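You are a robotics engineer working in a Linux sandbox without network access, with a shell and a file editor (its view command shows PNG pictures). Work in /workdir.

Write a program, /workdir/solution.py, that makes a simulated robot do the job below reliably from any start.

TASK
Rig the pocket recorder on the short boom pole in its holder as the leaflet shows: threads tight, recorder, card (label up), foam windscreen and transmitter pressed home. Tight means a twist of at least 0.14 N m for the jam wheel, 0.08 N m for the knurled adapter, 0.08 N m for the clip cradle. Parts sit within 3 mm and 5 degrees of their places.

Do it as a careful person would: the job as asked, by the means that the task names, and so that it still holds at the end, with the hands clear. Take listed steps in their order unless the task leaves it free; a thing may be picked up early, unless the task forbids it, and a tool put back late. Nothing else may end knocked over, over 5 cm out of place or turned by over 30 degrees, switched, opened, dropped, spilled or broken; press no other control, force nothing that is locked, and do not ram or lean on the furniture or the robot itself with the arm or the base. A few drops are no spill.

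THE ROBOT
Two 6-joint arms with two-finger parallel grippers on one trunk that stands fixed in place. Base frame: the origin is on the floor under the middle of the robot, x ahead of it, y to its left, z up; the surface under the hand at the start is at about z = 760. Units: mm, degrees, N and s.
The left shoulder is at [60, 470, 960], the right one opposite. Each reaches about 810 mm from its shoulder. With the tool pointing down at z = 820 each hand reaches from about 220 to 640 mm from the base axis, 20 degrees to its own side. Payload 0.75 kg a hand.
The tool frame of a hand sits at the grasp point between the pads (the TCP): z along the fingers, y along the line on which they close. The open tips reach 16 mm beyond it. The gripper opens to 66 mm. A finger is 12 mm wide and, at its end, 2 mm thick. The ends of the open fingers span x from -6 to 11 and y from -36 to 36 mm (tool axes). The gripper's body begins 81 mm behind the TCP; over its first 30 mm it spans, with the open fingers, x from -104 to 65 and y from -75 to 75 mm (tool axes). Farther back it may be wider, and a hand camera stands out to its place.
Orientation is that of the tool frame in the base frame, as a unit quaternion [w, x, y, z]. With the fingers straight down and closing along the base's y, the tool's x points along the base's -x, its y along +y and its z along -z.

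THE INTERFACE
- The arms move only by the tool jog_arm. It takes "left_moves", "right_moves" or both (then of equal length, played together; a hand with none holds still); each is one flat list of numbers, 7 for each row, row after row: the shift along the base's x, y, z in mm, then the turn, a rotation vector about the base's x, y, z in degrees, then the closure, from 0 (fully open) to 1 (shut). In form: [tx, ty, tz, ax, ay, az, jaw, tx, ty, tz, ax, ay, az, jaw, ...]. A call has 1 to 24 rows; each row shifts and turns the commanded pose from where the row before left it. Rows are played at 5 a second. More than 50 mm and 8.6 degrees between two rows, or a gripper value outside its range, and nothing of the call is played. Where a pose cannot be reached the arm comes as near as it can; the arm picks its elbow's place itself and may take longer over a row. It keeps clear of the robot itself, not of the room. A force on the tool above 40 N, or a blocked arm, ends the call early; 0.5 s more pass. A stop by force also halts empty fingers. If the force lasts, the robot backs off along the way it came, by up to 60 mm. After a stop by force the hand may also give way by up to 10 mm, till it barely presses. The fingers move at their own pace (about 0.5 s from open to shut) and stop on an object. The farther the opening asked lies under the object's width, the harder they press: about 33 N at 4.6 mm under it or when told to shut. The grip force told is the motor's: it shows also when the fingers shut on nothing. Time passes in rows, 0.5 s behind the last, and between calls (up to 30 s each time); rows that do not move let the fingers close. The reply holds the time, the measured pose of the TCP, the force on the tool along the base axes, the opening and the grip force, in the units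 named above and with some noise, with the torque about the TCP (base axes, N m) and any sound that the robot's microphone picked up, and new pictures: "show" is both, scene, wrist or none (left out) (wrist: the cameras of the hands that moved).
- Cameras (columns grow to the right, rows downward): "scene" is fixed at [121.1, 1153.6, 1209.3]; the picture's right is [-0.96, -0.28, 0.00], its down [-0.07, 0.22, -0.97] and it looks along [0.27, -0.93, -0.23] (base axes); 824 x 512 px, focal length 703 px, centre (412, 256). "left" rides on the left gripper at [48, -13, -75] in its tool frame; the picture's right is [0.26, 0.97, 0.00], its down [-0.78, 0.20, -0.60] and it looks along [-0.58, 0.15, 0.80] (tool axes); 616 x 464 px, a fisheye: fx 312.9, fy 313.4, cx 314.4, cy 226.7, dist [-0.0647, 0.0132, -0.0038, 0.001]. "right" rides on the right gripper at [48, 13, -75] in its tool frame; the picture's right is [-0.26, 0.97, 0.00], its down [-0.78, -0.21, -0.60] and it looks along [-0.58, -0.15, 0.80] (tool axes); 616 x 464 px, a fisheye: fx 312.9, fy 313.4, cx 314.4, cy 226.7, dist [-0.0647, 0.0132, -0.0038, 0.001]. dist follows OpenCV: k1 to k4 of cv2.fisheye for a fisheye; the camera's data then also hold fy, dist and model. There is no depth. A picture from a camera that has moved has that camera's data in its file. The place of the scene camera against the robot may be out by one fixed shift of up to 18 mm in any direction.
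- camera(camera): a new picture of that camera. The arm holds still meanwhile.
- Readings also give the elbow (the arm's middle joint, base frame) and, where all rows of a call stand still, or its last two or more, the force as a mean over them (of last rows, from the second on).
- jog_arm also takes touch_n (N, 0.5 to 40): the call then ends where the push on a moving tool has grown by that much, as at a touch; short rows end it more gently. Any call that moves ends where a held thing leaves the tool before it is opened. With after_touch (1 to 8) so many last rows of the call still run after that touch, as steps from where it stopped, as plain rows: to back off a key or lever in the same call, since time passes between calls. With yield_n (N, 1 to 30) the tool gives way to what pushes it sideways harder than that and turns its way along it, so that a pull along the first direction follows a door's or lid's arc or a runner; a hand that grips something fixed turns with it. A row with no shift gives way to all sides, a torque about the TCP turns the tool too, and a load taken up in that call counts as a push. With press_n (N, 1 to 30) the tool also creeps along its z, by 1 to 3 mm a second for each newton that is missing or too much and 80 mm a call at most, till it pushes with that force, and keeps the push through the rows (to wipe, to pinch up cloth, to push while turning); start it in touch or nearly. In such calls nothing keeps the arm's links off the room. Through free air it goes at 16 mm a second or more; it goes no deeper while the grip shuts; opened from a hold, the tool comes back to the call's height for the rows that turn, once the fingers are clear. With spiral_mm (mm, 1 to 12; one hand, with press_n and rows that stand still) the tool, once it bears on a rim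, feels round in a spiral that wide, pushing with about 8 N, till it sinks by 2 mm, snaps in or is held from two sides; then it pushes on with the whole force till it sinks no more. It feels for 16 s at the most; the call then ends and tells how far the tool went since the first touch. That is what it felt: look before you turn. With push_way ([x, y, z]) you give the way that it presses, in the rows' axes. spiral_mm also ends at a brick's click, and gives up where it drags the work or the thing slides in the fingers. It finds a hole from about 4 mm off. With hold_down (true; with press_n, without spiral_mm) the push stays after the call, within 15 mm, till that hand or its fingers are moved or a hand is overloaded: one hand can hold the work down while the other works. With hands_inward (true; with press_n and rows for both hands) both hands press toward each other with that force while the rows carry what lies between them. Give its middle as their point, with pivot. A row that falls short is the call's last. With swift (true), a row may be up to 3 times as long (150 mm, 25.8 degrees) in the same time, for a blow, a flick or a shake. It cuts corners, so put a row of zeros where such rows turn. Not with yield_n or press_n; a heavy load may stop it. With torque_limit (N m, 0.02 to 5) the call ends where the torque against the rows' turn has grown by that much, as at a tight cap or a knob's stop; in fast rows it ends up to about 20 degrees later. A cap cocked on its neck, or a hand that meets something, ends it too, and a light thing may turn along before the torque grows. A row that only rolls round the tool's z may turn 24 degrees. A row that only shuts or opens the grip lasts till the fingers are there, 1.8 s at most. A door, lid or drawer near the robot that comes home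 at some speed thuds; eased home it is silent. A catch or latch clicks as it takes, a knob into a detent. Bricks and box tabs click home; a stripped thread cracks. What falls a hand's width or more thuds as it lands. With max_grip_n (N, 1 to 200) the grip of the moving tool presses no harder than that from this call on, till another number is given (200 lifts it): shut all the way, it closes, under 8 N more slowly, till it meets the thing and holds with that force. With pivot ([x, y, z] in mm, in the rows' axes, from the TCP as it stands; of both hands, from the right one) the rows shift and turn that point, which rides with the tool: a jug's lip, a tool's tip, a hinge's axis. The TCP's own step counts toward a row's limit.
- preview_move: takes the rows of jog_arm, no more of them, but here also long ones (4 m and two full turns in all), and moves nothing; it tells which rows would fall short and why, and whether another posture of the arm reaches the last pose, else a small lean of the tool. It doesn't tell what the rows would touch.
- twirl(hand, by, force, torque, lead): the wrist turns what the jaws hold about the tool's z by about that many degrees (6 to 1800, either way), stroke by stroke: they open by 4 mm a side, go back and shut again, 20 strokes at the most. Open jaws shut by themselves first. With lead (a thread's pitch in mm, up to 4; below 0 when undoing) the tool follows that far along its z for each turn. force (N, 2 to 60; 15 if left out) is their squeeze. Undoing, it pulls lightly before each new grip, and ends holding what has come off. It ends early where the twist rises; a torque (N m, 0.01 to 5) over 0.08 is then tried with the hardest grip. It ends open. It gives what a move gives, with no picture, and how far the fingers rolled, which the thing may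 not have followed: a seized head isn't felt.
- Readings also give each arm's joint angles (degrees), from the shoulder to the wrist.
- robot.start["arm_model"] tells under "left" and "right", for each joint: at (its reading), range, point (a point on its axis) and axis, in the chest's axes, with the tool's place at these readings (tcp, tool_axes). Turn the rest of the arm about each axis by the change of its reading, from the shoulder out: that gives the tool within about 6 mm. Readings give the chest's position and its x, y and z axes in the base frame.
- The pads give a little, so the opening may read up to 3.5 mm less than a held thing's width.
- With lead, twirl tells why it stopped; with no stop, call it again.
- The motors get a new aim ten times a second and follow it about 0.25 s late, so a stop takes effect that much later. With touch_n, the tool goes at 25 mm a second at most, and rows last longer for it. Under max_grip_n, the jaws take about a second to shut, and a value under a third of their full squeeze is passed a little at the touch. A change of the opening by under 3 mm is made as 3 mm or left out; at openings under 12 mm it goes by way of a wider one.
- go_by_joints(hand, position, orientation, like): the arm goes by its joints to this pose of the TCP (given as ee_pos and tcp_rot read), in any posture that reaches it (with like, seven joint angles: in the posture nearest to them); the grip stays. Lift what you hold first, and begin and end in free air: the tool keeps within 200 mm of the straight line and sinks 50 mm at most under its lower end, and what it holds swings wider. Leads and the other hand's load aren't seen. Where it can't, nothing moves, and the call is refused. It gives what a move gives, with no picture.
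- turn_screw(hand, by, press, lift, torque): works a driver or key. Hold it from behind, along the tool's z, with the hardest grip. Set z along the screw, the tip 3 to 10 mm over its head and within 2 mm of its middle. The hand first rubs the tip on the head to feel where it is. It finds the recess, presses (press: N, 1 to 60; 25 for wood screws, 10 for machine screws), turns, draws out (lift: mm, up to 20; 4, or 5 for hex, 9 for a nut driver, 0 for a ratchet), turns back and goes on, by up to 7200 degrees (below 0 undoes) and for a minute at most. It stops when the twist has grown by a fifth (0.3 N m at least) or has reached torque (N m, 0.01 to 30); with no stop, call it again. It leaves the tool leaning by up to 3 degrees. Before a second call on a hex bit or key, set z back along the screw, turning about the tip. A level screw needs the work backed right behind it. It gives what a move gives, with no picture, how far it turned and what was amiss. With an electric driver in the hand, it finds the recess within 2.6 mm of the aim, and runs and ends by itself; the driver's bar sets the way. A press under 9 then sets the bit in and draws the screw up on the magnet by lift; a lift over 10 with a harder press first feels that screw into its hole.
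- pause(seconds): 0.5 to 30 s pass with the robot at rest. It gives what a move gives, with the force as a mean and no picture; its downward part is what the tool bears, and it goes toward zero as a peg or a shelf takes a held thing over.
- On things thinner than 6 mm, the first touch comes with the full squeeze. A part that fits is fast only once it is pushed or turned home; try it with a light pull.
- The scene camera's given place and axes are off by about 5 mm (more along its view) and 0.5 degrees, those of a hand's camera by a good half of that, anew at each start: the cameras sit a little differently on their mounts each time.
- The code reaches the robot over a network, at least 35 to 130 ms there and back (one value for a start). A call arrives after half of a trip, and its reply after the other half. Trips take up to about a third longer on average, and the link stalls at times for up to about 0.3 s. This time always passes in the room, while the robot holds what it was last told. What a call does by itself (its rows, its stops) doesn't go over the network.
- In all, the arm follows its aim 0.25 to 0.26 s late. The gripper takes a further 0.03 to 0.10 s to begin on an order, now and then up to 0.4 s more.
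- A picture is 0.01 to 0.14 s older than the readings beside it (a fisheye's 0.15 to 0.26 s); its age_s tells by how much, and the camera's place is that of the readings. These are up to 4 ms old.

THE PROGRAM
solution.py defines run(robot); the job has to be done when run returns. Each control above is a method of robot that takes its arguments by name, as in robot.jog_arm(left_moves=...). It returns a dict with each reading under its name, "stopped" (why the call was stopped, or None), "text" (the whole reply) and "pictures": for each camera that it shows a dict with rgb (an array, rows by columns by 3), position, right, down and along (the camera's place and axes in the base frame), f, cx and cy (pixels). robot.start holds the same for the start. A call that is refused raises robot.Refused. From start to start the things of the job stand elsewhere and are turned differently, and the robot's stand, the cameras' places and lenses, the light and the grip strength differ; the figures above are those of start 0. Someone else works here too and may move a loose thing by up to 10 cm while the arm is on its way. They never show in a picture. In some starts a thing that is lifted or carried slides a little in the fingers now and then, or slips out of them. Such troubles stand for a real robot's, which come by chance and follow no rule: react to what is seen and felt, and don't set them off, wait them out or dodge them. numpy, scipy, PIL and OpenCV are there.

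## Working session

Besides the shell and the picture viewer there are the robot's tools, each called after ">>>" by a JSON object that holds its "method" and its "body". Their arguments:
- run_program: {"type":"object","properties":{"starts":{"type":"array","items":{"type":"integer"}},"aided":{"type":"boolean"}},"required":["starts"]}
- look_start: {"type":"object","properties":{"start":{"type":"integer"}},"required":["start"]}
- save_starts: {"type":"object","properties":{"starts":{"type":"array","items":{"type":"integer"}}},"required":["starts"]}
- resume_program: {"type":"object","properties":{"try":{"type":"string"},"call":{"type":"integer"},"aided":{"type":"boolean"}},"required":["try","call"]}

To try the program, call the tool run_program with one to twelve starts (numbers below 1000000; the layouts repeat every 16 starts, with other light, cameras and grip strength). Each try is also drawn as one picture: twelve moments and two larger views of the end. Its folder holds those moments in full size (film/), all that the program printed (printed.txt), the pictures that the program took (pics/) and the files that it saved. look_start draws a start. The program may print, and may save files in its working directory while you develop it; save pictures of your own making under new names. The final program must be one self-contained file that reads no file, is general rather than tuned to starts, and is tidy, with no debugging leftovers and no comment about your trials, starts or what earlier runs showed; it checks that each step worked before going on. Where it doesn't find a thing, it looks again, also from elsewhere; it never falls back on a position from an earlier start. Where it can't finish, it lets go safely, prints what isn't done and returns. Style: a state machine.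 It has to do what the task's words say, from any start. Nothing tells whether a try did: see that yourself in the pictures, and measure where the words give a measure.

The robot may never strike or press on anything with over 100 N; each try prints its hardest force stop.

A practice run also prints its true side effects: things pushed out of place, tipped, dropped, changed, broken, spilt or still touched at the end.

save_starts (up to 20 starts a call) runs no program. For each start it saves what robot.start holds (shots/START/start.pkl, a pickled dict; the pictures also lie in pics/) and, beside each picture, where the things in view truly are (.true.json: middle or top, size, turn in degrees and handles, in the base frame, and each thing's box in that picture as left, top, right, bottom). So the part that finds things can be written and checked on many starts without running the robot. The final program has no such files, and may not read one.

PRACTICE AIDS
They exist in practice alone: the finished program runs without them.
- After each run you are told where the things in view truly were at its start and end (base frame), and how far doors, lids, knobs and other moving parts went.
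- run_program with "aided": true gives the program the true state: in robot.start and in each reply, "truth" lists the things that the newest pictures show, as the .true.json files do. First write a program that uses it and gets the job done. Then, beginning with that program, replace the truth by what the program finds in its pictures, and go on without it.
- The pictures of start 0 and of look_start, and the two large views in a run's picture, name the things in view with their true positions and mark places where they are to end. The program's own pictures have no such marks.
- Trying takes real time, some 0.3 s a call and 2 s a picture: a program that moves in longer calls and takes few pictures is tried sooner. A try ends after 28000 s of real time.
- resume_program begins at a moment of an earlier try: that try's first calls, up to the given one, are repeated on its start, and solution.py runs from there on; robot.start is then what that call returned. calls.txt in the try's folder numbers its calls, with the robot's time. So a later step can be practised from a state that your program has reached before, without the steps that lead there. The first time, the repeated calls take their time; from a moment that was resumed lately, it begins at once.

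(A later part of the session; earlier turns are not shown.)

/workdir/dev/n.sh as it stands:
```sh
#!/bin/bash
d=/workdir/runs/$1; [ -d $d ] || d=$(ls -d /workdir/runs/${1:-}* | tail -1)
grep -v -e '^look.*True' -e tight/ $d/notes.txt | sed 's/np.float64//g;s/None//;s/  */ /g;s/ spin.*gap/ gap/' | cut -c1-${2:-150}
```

```bash
cd /workdir/dev; ./n.sh 058_start117 200 | sed -n '/press the card home/,/set in the transmitter/p' | head -130; ./n.sh 058_start121 200 | sed -n '/press the card home/,/set on the foam/p' | head -50
```

```text
CHECKPOINT 1040 press the card home
press 0.75 1041 14.5 [-0. -1. -0.7] F [-4.8 -6.9 2.7] 1.1
press 0.75 1042 13.4 [-0. -1. -0.6] F [-5.1 -6.7 2.8] 1.1
press 0.75 1043 12.1 [-0. -1. -0.6] F [-4.1 -6.8 2.5] 1.1
press 0.75 1044 11.0 [-0. -0.8 -0.6] F [-4.6 -6.8 3. ] 1.1
press 0.75 1045 8.9 [-0. -0.8 -0.5] F [-4.3 -7.4 2.5] 1.1
press 0.75 1046 8.0 [-0. -1. -0.2] F [-7.3 -8.6 2.3] 1.1
press 0.75 1047 7.9 [-0. -1. -0.2] F [ -8.4 -10. 3. ] 1.1
press 1.75 1048 7.8 [-0. -1.1 -0.1] F [-9.2 -7.9 3.1] 1.1
press 2.75 1049 7.7 [-0. -0.9 -0. ] F [-10.1 -8.2 2.1] 1.1
press 3.75 1050 7.3 [-0. -1.1 -0.1] F [-8.8 -2. 2.7] 1.1
press 4.75 1051 6.9 [-0. -1.1 0. ] F [-10.6 -5.7 2.5] 1.1
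press 5.75 1052 6.7 [-0. -0.9 0. ] F [-13.3 -7.6 3.2] 1.1
press 6.75 1053 6.3 [-0. -0.8 -0. ] F [-13.6 -7.8 3.4] 1.1
recorder [-0.8 -2. -0.2 -0. -0.2 -0. ] 178.7 0.62 stack [75.8 -0. ] 0.62
fit card [-0.6 -0.5 7.7 -0.2 -1.2 -1.4] 0.63
TROUBLE 1068 press the card home the card is not home 
 TRUE clip cradle [490.0, 4.0, 902.0] 179.0 0
 TRUE recorder card [462.0, -30.0, 919.0] 87.0 90
CHECKPOINT 1073 set in the card
 TRUE recorder card [462.0, -30.0, 919.0] 87.0 90
CHECKPOINT 1074 press the card home
recorder [-0.3 -1.4 0.1 0.3 -0.3 0. ] 178.6 0.62 stack [76.8 0.6] 0.64
fit card [ 0.4 0. 9.1 0.2 -1.6 -0.8] 0.75
touch right [1. 0. 0.] [ 0. 0. -1.] 5.699536475603815
look 155 call 1089 right False [ 0.1 0.1 -0.2 0. 0. -0. ]
refit card [ 0. -0.2 -0.4 0.1 -0.5 0.4] 0.73 0.59 TRUTH [ 0.2 -0.3 0.6] tilt 90/90
touched [ 4.4 0.2 -0.3 -0.2 0. -0. ] [-0.1 2.2 -0.6]
touched [ 4.2 0.4 -0.3 -0.2 0. 0. ] [-1.7 -0.2 -0.2]
press 0.75 1094 10.2 [-0. -0.6 -0.5] F [-3.5 -4.6 1.6] 0.0
press 0.75 1095 10.0 [-0. -1.4 -0.1] F [-4.5 -5. 3.2] 0.0
press 1.75 1096 9.8 [-0. -1.7 -0.3] F [-4.6 -3.2 1.3] 0.0
press 2.75 1097 8.9 [-0. -0.9 -0.3] F [-5.4 -5.9 2.6] 0.0
press 2.75 1098 8.2 [-0. -0.8 0.8] F [-7.3 -5.5 2.7] 0.0
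press 2.75 1099 7.8 [-0. -1.8 -0.2] F [-5.4 -4.4 -0.6] 0.0
press 3.75 1100 3.8 [0. 1.6 0.2] F [-2.7 -0.1 -0.3] 0.0
 call 1101 jog_arm ['heard: snap']
press 3.75 1101 0.4 [ 0. 1.3 -0.4] F [-8.2 -5.8 1.6] 0.0
recorder [-0.9 -0.7 0.2 -0. 0.3 0. ] 178.8 0.64 stack [76.6 1.6] 0.72
fit card [ 0.2 0.8 0.2 -0.3 -0.4 0. ] 0.89
 TRUE clip cradle [490.0, 4.0, 902.0] 179.0 0
 TRUE recorder card [472.0, -31.0, 919.0] 89.0 90
CHECKPOINT 1116 set on the foam
find foam 244 (array([ 50.3, -301.3, 21.6]), array([-0., 1., -0.]), 0.71, 'TRUTH [-1.7 -1.3 0.5] tilt 90/90')
squarely 0.79
front 2.3693676
plan foam right grip [ 0. -1. -0.2] [-0. 0.2 -1. ] 58.0 direct 
refit foam [-0. 1. 0. -0.2 -0.1 0.7] 0.72 1.0 TRUTH [-1.7 -1.4 1.5] tilt 90/90
take foam [-0.4 -0.5 0.8 -0.2 0.3 0. ] [1.9 0.8 2.9]
inspect foam [ 0.3 -2.9 -1.1 -2.1 -0. -0.1] 0.78 0.72 38.5 TRUTH [-0.5 -1.5 0.1] tilt 88/90
inspect foam [-0.1 -0.7 0.1 -1. 0.1 -0.1] 0.85 0.72 38.5 TRUTH [-0.3 -0.8 -0.2] tilt 89/92
sight [0. 0. 0. 0. 0. 0.] 0.0 0.0
inspect foam [ 0.2 1.8 -0.3 2.9 -0. -0.5] 0.86 0.76 56.9 TRUTH [-0.3 -0.5 1. ] tilt 93/93
sight [ 0.2 0.2 -0. -0. -0. 0. ] 0.6 0.05
inspect foam [ 0. 0.4 -0. 0.7 0.1 -0.1] 0.87 0.76 57.2 TRUTH [0.4 0.3 1. ] tilt 91/91
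sight [ 0.1 0.3 -0.1 0. -0. 0. ] 0.68 0.06
near 1151 [-0.1 0.8 28.8 1.3 -1. 2.5] F [-0.7 0.9 0.1] 57.2
enter 0 0 1152 [-1. -0.3 25.1 0.4 -1.4 3.6] F [ 1. -0.5 -0.6] 57.2
enter 0 0 1153 [-0.4 -0.1 24.5 0.5 -1.4 3.8] F [-0.8 -0.9 -0.3] 57.2
enter 0.75 0 1154 [ 0.6 0.4 23.9 0.7 -1.6 4. ] F [4.6 1.6 1.2] 57.2
enter 2.5 0 1155 [-1. 0.4 23.5 0.7 -1.6 3.7] F [ 0.5 -0.8 1.1] 57.2
enter 2.5 1 1156 [-1.2 0.6 23.2 0.6 -1.6 3.8] F [-1. -3. -1.2] 57.2
enter 2.5 2 1157 [ 0.2 0.8 23.3 0.5 -1.8 4.2] F [ 2.2 -0.6 1. ] 57.2
enter 3.5 1 1158 [-0.9 0.9 23.1 0.3 -1.8 4.2] F [ 2.7 -1.3 -0.2] 57.2
enter 3.5 0 1159 [-1. 0.7 23.4 0.1 -1.8 4.2] F [ 0.7 -2.4 0.3] 57.2
inspect foam [ 0. 0.2 -0. 0.4 -0. 0.2] 0.88 0.77 57.2 TRUTH [-0.2 -0.5 0.7] tilt 90/90
sight [-0.2 0.2 -0.1 -0. -0. 0. ] 0.67 0.04
TROUBLE 1164 set on the foam the foam did not go into its place 
 TRUE foam windscreen [487.0, -123.0, 919.0] 179.0 90
CHECKPOINT 1165 set on the foam
inspect foam [-0. -0.2 0.1 -0.3 0.2 0.2] 0.75 0.77 57.2 TRUTH [ 0.5 -0.9 0.6] tilt 89/89
recorder [ 0. -0.5 0.5 -0.2 -0.1 -0. ] 179.3 0.68 stack [76.6 1.2] 0.66
find foam 246 (array([ 33. , -110.4, 21.6]), array([ 0., -1., -0.]), 0.6, 'TRUTH [ 0.3 -1.1 -0.1] tilt 91/90')
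squarely 0.2
squarely 0.75
front 0.13204575
squarely -0.02
squarely 0.77
front -0.027714252
plan foam right grip [ 0. 0.7 -0.7] [0. 0.7 0.7] 58.0 relay (array([ 45.2, -242. , 0. ]), array([0., 0., 1.]))
refit foam [-0. -0.1 -0.2 0.6 0.3 0.5] 0.65 1.0 TRUTH [ 0.4 -0.9 0.2] tilt 91/90
take foam [ 0.3 -0.2 -0.3 -0. -0.1 0.1] [-3.4 -3.3 3. ]
inspect foam [ 0. 0.3 -0.7 -0.2 -0.1 0.1] 0.56 0.72 38.5 TRUTH [ 0.8 -0.6 0. ] tilt 91/90
inspect foam [0. 0.2 0.4 0.8 0. 0.2] 0.69 0.73 38.5 TRUTH [-0.4 -1.3 -1.4] tilt 0/1
find foam 239 (array([ 51. , -240. , -1.8]), array([-0., 0., 1.]), 0.56, 'TRUTH [-0.2 -1.9 -0.8] tilt 0/0')
squarely 1.0
front 0.004131794
squarely 0.81
front -0.009301186
plan foam right grip [ 0. -0.8 -0.6] [-0. 0.6 -0.8] 58.0 direct 
refit foam [ 0.2 -0.5 0.1 -0.3 -0.2 0.8] 0.68 0.81 TRUTH [-0.4 -1.7 -0.7] tilt 0/0
take foam [0.1 0.1 0.5 0.1 0. 0.1] [ 1.5 -0.6 1.4]
inspect foam [-0. -1.3 -0.3 -1.5 0.1 0. ] 0.46 0.71 38.5 TRUTH [-0.5 -0.3 -0.9] tilt 1/0
inspect foam [ 0.1 0.6 0.2 0.3 -0.1 0.1] 0.66 0.71 38.5 TRUTH [ 0.1 -0.7 0.3] tilt 89/91
sight [-0.6 -0. 0.1 0. -0. 0. ] 0.59 0.07
inspect foam [ 0.2 1.4 -0.2 2. -0.1 -0.3] 0.75 0.76 57.2 TRUTH [-0. -0.2 1.3] tilt 92/91
sight [-0.6 -0.2 0.1 0. -0. 0. ] 0.51 0.2
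inspect foam [ 0. 0.1 -0. 0.1 0. 0.1] 0.8 0.76 57.2 TRUTH [0.8 0. 0.7] tilt 91/90
sight [-0.6 -0.1 0.2 0. -0. 0. ] 0.54 0.17
near 1271 [-1.7 -0.3 32. 1.4 -0.2 0.2] F [-1. -0.5 -0.9] 57.2
enter 0 0 1272 [-0.7 0.1 23.5 1.6 -0.9 1.5] F [3.3 0.6 0. ] 57.2
enter 0 0 1273 [ 0.9 0.1 23.4 1.6 -1.1 1.8] F [5.6 2.4 0.2] 57.2
enter 0.75 0 1274 [-0.5 -0.1 22.4 1.8 -1.2 1.6] F [6.4 3.1 0.8] 57.2
enter 0.75 0 1275 [ 0.2 1.4 21.5 -0.1 -0.1 0.3] F [-7.1 -4.6 -1.1] 57.2
enter 0.75 0 1276 [-0. 1.3 18.6 -0. -0.1 0.2] F [-6.6 -4.8 0. ] 57.2
inspect foam [ 0. 0.1 -0. 0.6 -0.1 -0.2] 0.76 0.76 57.2 TRUTH [ 0.1 -0.5 0.7] tilt 90/89
 TRUE foam windscreen [488.0, -106.0, 919.0] 179.0 89
CHECKPOINT 1279 press the foam home
press 1.25 1280 16.0 [-0.1 0. -1. ] F [-6.1 -4.7 -0.6] 57.2
press 1.25 1281 14.1 [ 0.2 0. -1.1] F [-6.5 -5.7 -1.1] 57.2
press 1.25 1282 13.7 [ 0.3 -0. -1.1] F [-4.7 -4.1 -0.5] 57.2
press 2.35 1283 12.3 [ 0.4 -0. -1.3] F [-5. -5.3 -0.7] 57.2
press 2.35 1284 10.6 [ 0.2 0. -1.1] F [-5.1 -6. -0.8] 57.2
press 2.35 1285 10.1 [ 0.3 -0. -1.2] F [-4.9 -5.1 -1.6] 57.2
press 3.45 1286 7.3 [ 0.6 -0. -1.3] F [-4.2 -6.2 -0.9] 57.2
press 3.45 1287 4.7 [ 0.7 -0. -1. ] F [-4. -5.8 -2. ] 57.2
press 3.45 1288 0.8 [ 0.5 -0. -0.9] F [-5.2 -6.4 -0.7] 57.2
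press 3.45 1289 0.5 [ 0.7 -0. -0.9] F [-6.2 -6.9 -1.5] 57.2
press 4.55 1290 -0.2 [ 0.4 -0. -1. ] F [-7. -8.3 -0.6] 57.2
 call 1291 jog_arm ['heard: snap']
press 5.65 1291 -1.0 [ 0. 0. -1.2] F [ -5.9 -10.2 -1.3] 57.2
recorder [-0.5 -1.4 -0.1 0.1 -0.1 0. ] 178.6 0.62 stack [76.5 1. ] 0.65
fit foam [-0.2 -0.1 -0.2 -0.3 0.1 0.2] 0.61
 TRUE clip cradle [490.0, 4.0, 902.0] 179.0 0
 TRUE foam windscreen [488.0, -87.0, 918.0] 179.0 90
CHECKPOINT 1308 set in the transmitter
CHECKPOINT 736 press the card home
press 0.75 737 13.9 [ 0. -0.9 0.5] F [-3. -2.1 2.5] 1.0
press 0.75 738 10.5 [ 0. -0.6 0.1] F [-2. 0.1 -5.5] 1.0
press 0.75 739 7.5 [ 0. -0.8 0. ] F [-2.1 -1.5 -4.6] 1.0
press 0.75 740 4.5 [ 0. -0.6 -0.3] F [-4. -2.7 0.6] 1.0
press 0.75 741 2.9 [ 0. -0.8 0.1] F [-6.5 -3.1 0.1] 1.0
press 0.75 742 1.8 [ 0. -0.6 -0. ] F [-8.1 -5.1 0.1] 1.0
press 0.75 743 1.6 [ 0. -0.6 0.1] F [-7.1 -4.5 0.5] 1.0
press 1.75 744 1.4 [ 0. -0.6 -0. ] F [-9. -5.6 1.6] 1.0
press 2.75 745 1.2 [ 0. -0.5 0.4] F [-6.3 -0.2 -0.8] 1.0
press 3.75 746 1.0 [ 0. -0.7 0.5] F [-6.6 0.7 -4. ] 1.0
press 4.75 747 0.7 [ 0. -0.7 0.5] F [-9.9 -3.5 0.8] 1.0
press 5.75 748 0.2 [ 0. -0.3 0. ] F [-9.1 -2. -3.9] 1.0
press 6.75 749 -0.2 [ 0. -0.3 0.2] F [-10.2 -0.2 0.2] 1.0
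recorder [-0.6 -1. 0.5 -0.1 0.3 0. ] -179.2 0.6 stack [76. 0.3] 0.46
fit card [-0.7 -0.2 6.9 0.3 -1.2 -0.2] 0.87
TROUBLE 765 press the card home the card is not home 
 TRUE clip cradle [439.0, -197.0, 902.0] -179.0 0
 TRUE recorder card [414.0, -232.0, 919.0] 89.0 90
CHECKPOINT 770 set in the card
 TRUE recorder card [414.0, -232.0, 919.0] 89.0 90
CHECKPOINT 771 press the card home
recorder [-0.4 0.1 -0.3 -0.1 -0.5 -0. ] -179.0 0.53 stack [76.5 1.3] 0.44
fit card [-0.9 0.4 7.7 1. -0.7 -0.2] 0.7
touch right [ 1. -0.3 0. ] [ 0. -0. -1.] 5.6419557100843205
look 94 call 786 right False [ 0.1 -0.2 -0.2 -0.1 0. 0.1]
refit card [-0.7 0.3 -0. -0.6 -0.6 -0.6] 0.63 0.54 TRUTH [0.4 1.5 0.9] tilt 89/90
touched [ 1.1 -0.7 -0.1 -0.1 -0.5 -0.5] [-3.7 1.6 -1.3]
touched [ 1.4 -0. 0.5 -0.2 -0.6 -0.3] [-0.9 2.4 -2.1]
press 0.75 792 7.3 [ 0. -2.1 0.5] F [-5.3 -3.3 1.7] 0.0
press 0.75 793 5.5 [ 0. -3. -0.3] F [-4.1 -1.6 0.4] 0.0
press 0.75 794 3.6 [ 0.1 -4.1 -1.7] F [-3.8 -2.7 1.3] 0.0
 call 795 jog_arm ['heard: snap']
press 0.75 795 2.0 [ 0.1 -3.2 -0. ] F [-2.7 1.6 2.2] 0.0
look 96 call 803 right False [ 0.5 -0.2 -0.2 0. -0. -0. ]
recorder [-0.4 -1.1 -0.4 -0.2 0.2 0. ] -179.3 0.57 stack [76.9 -0.5] 0.45
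fit card [-1.1 0.1 -0.3 -0.1 -0.3 0.3] 0.9
 TRUE clip cradle [440.0, -197.0, 902.0] -179.0 0
 TRUE recorder card [421.0, -232.0, 919.0] 90.0 90
CHECKPOINT 810 set on the foam
```

```bash
cd /workdir/runs; grep -h -o "heard: [a-z ,]*" 05[3-8]*/notes.txt | sort | uniq -c; du -sh /workdir/runs; df -h /workdir | tail -1
```

```text
      1 heard: pop
    266 heard: snap
      1 heard: thud
16G	/workdir/runs
/dev/vda        252G   18G   64G  22% /
```

View /workdir/runs/058_start122/film.png

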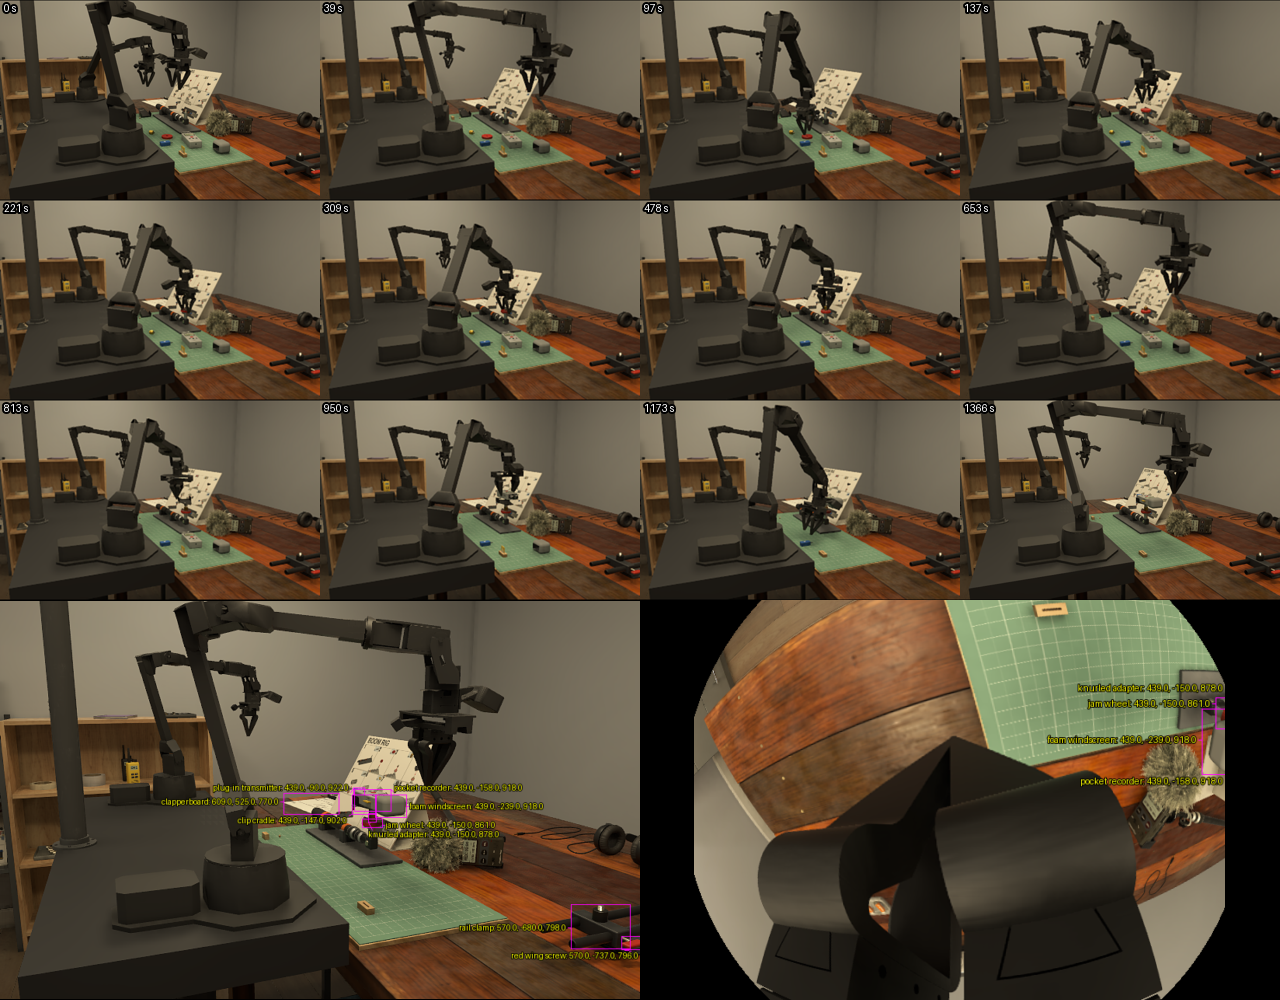

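```bash
cd /workdir/dev; python final.py; wc /workdir/solution.py; grep -n "note(\|truth\|open(\|pickle\|TW\b\|CALLS" /workdir/solution.py | head; head -30 /workdir/solution.py; cp /workdir/solution.py final_059.py
```

```text
undefined set()
2761 lines; longest 125 ; over 125: 0
  2760  17009 147947 /workdir/solution.py
"""Rig the pocket recorder on the short boom pole.

All planning is done in the frame of the work board (origin in the middle of its top, x away from the robot, z up).
The board's printed grid tells where a hand camera truly is; parts are found by fitting their outlines.
Units are mm, degrees, N and s.
"""
import math

import cv2
import numpy as np
from scipy.spatial import ConvexHull, cKDTree
from scipy.spatial.transform import Rotation

# ----------------------------------------------------------------------------------------------------------------------
# Geometry
# ----------------------------------------------------------------------------------------------------------------------
EX, EY, EZ = np.eye(3)


class Trouble(Exception):
    """A step did not work; it may be tried again."""


class Lost(Trouble):
    """A part has left the fingers, or the place where it was put."""


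class Slid(Trouble):
    """A part sits so badly in the fingers that it has to be set down and taken anew."""
```

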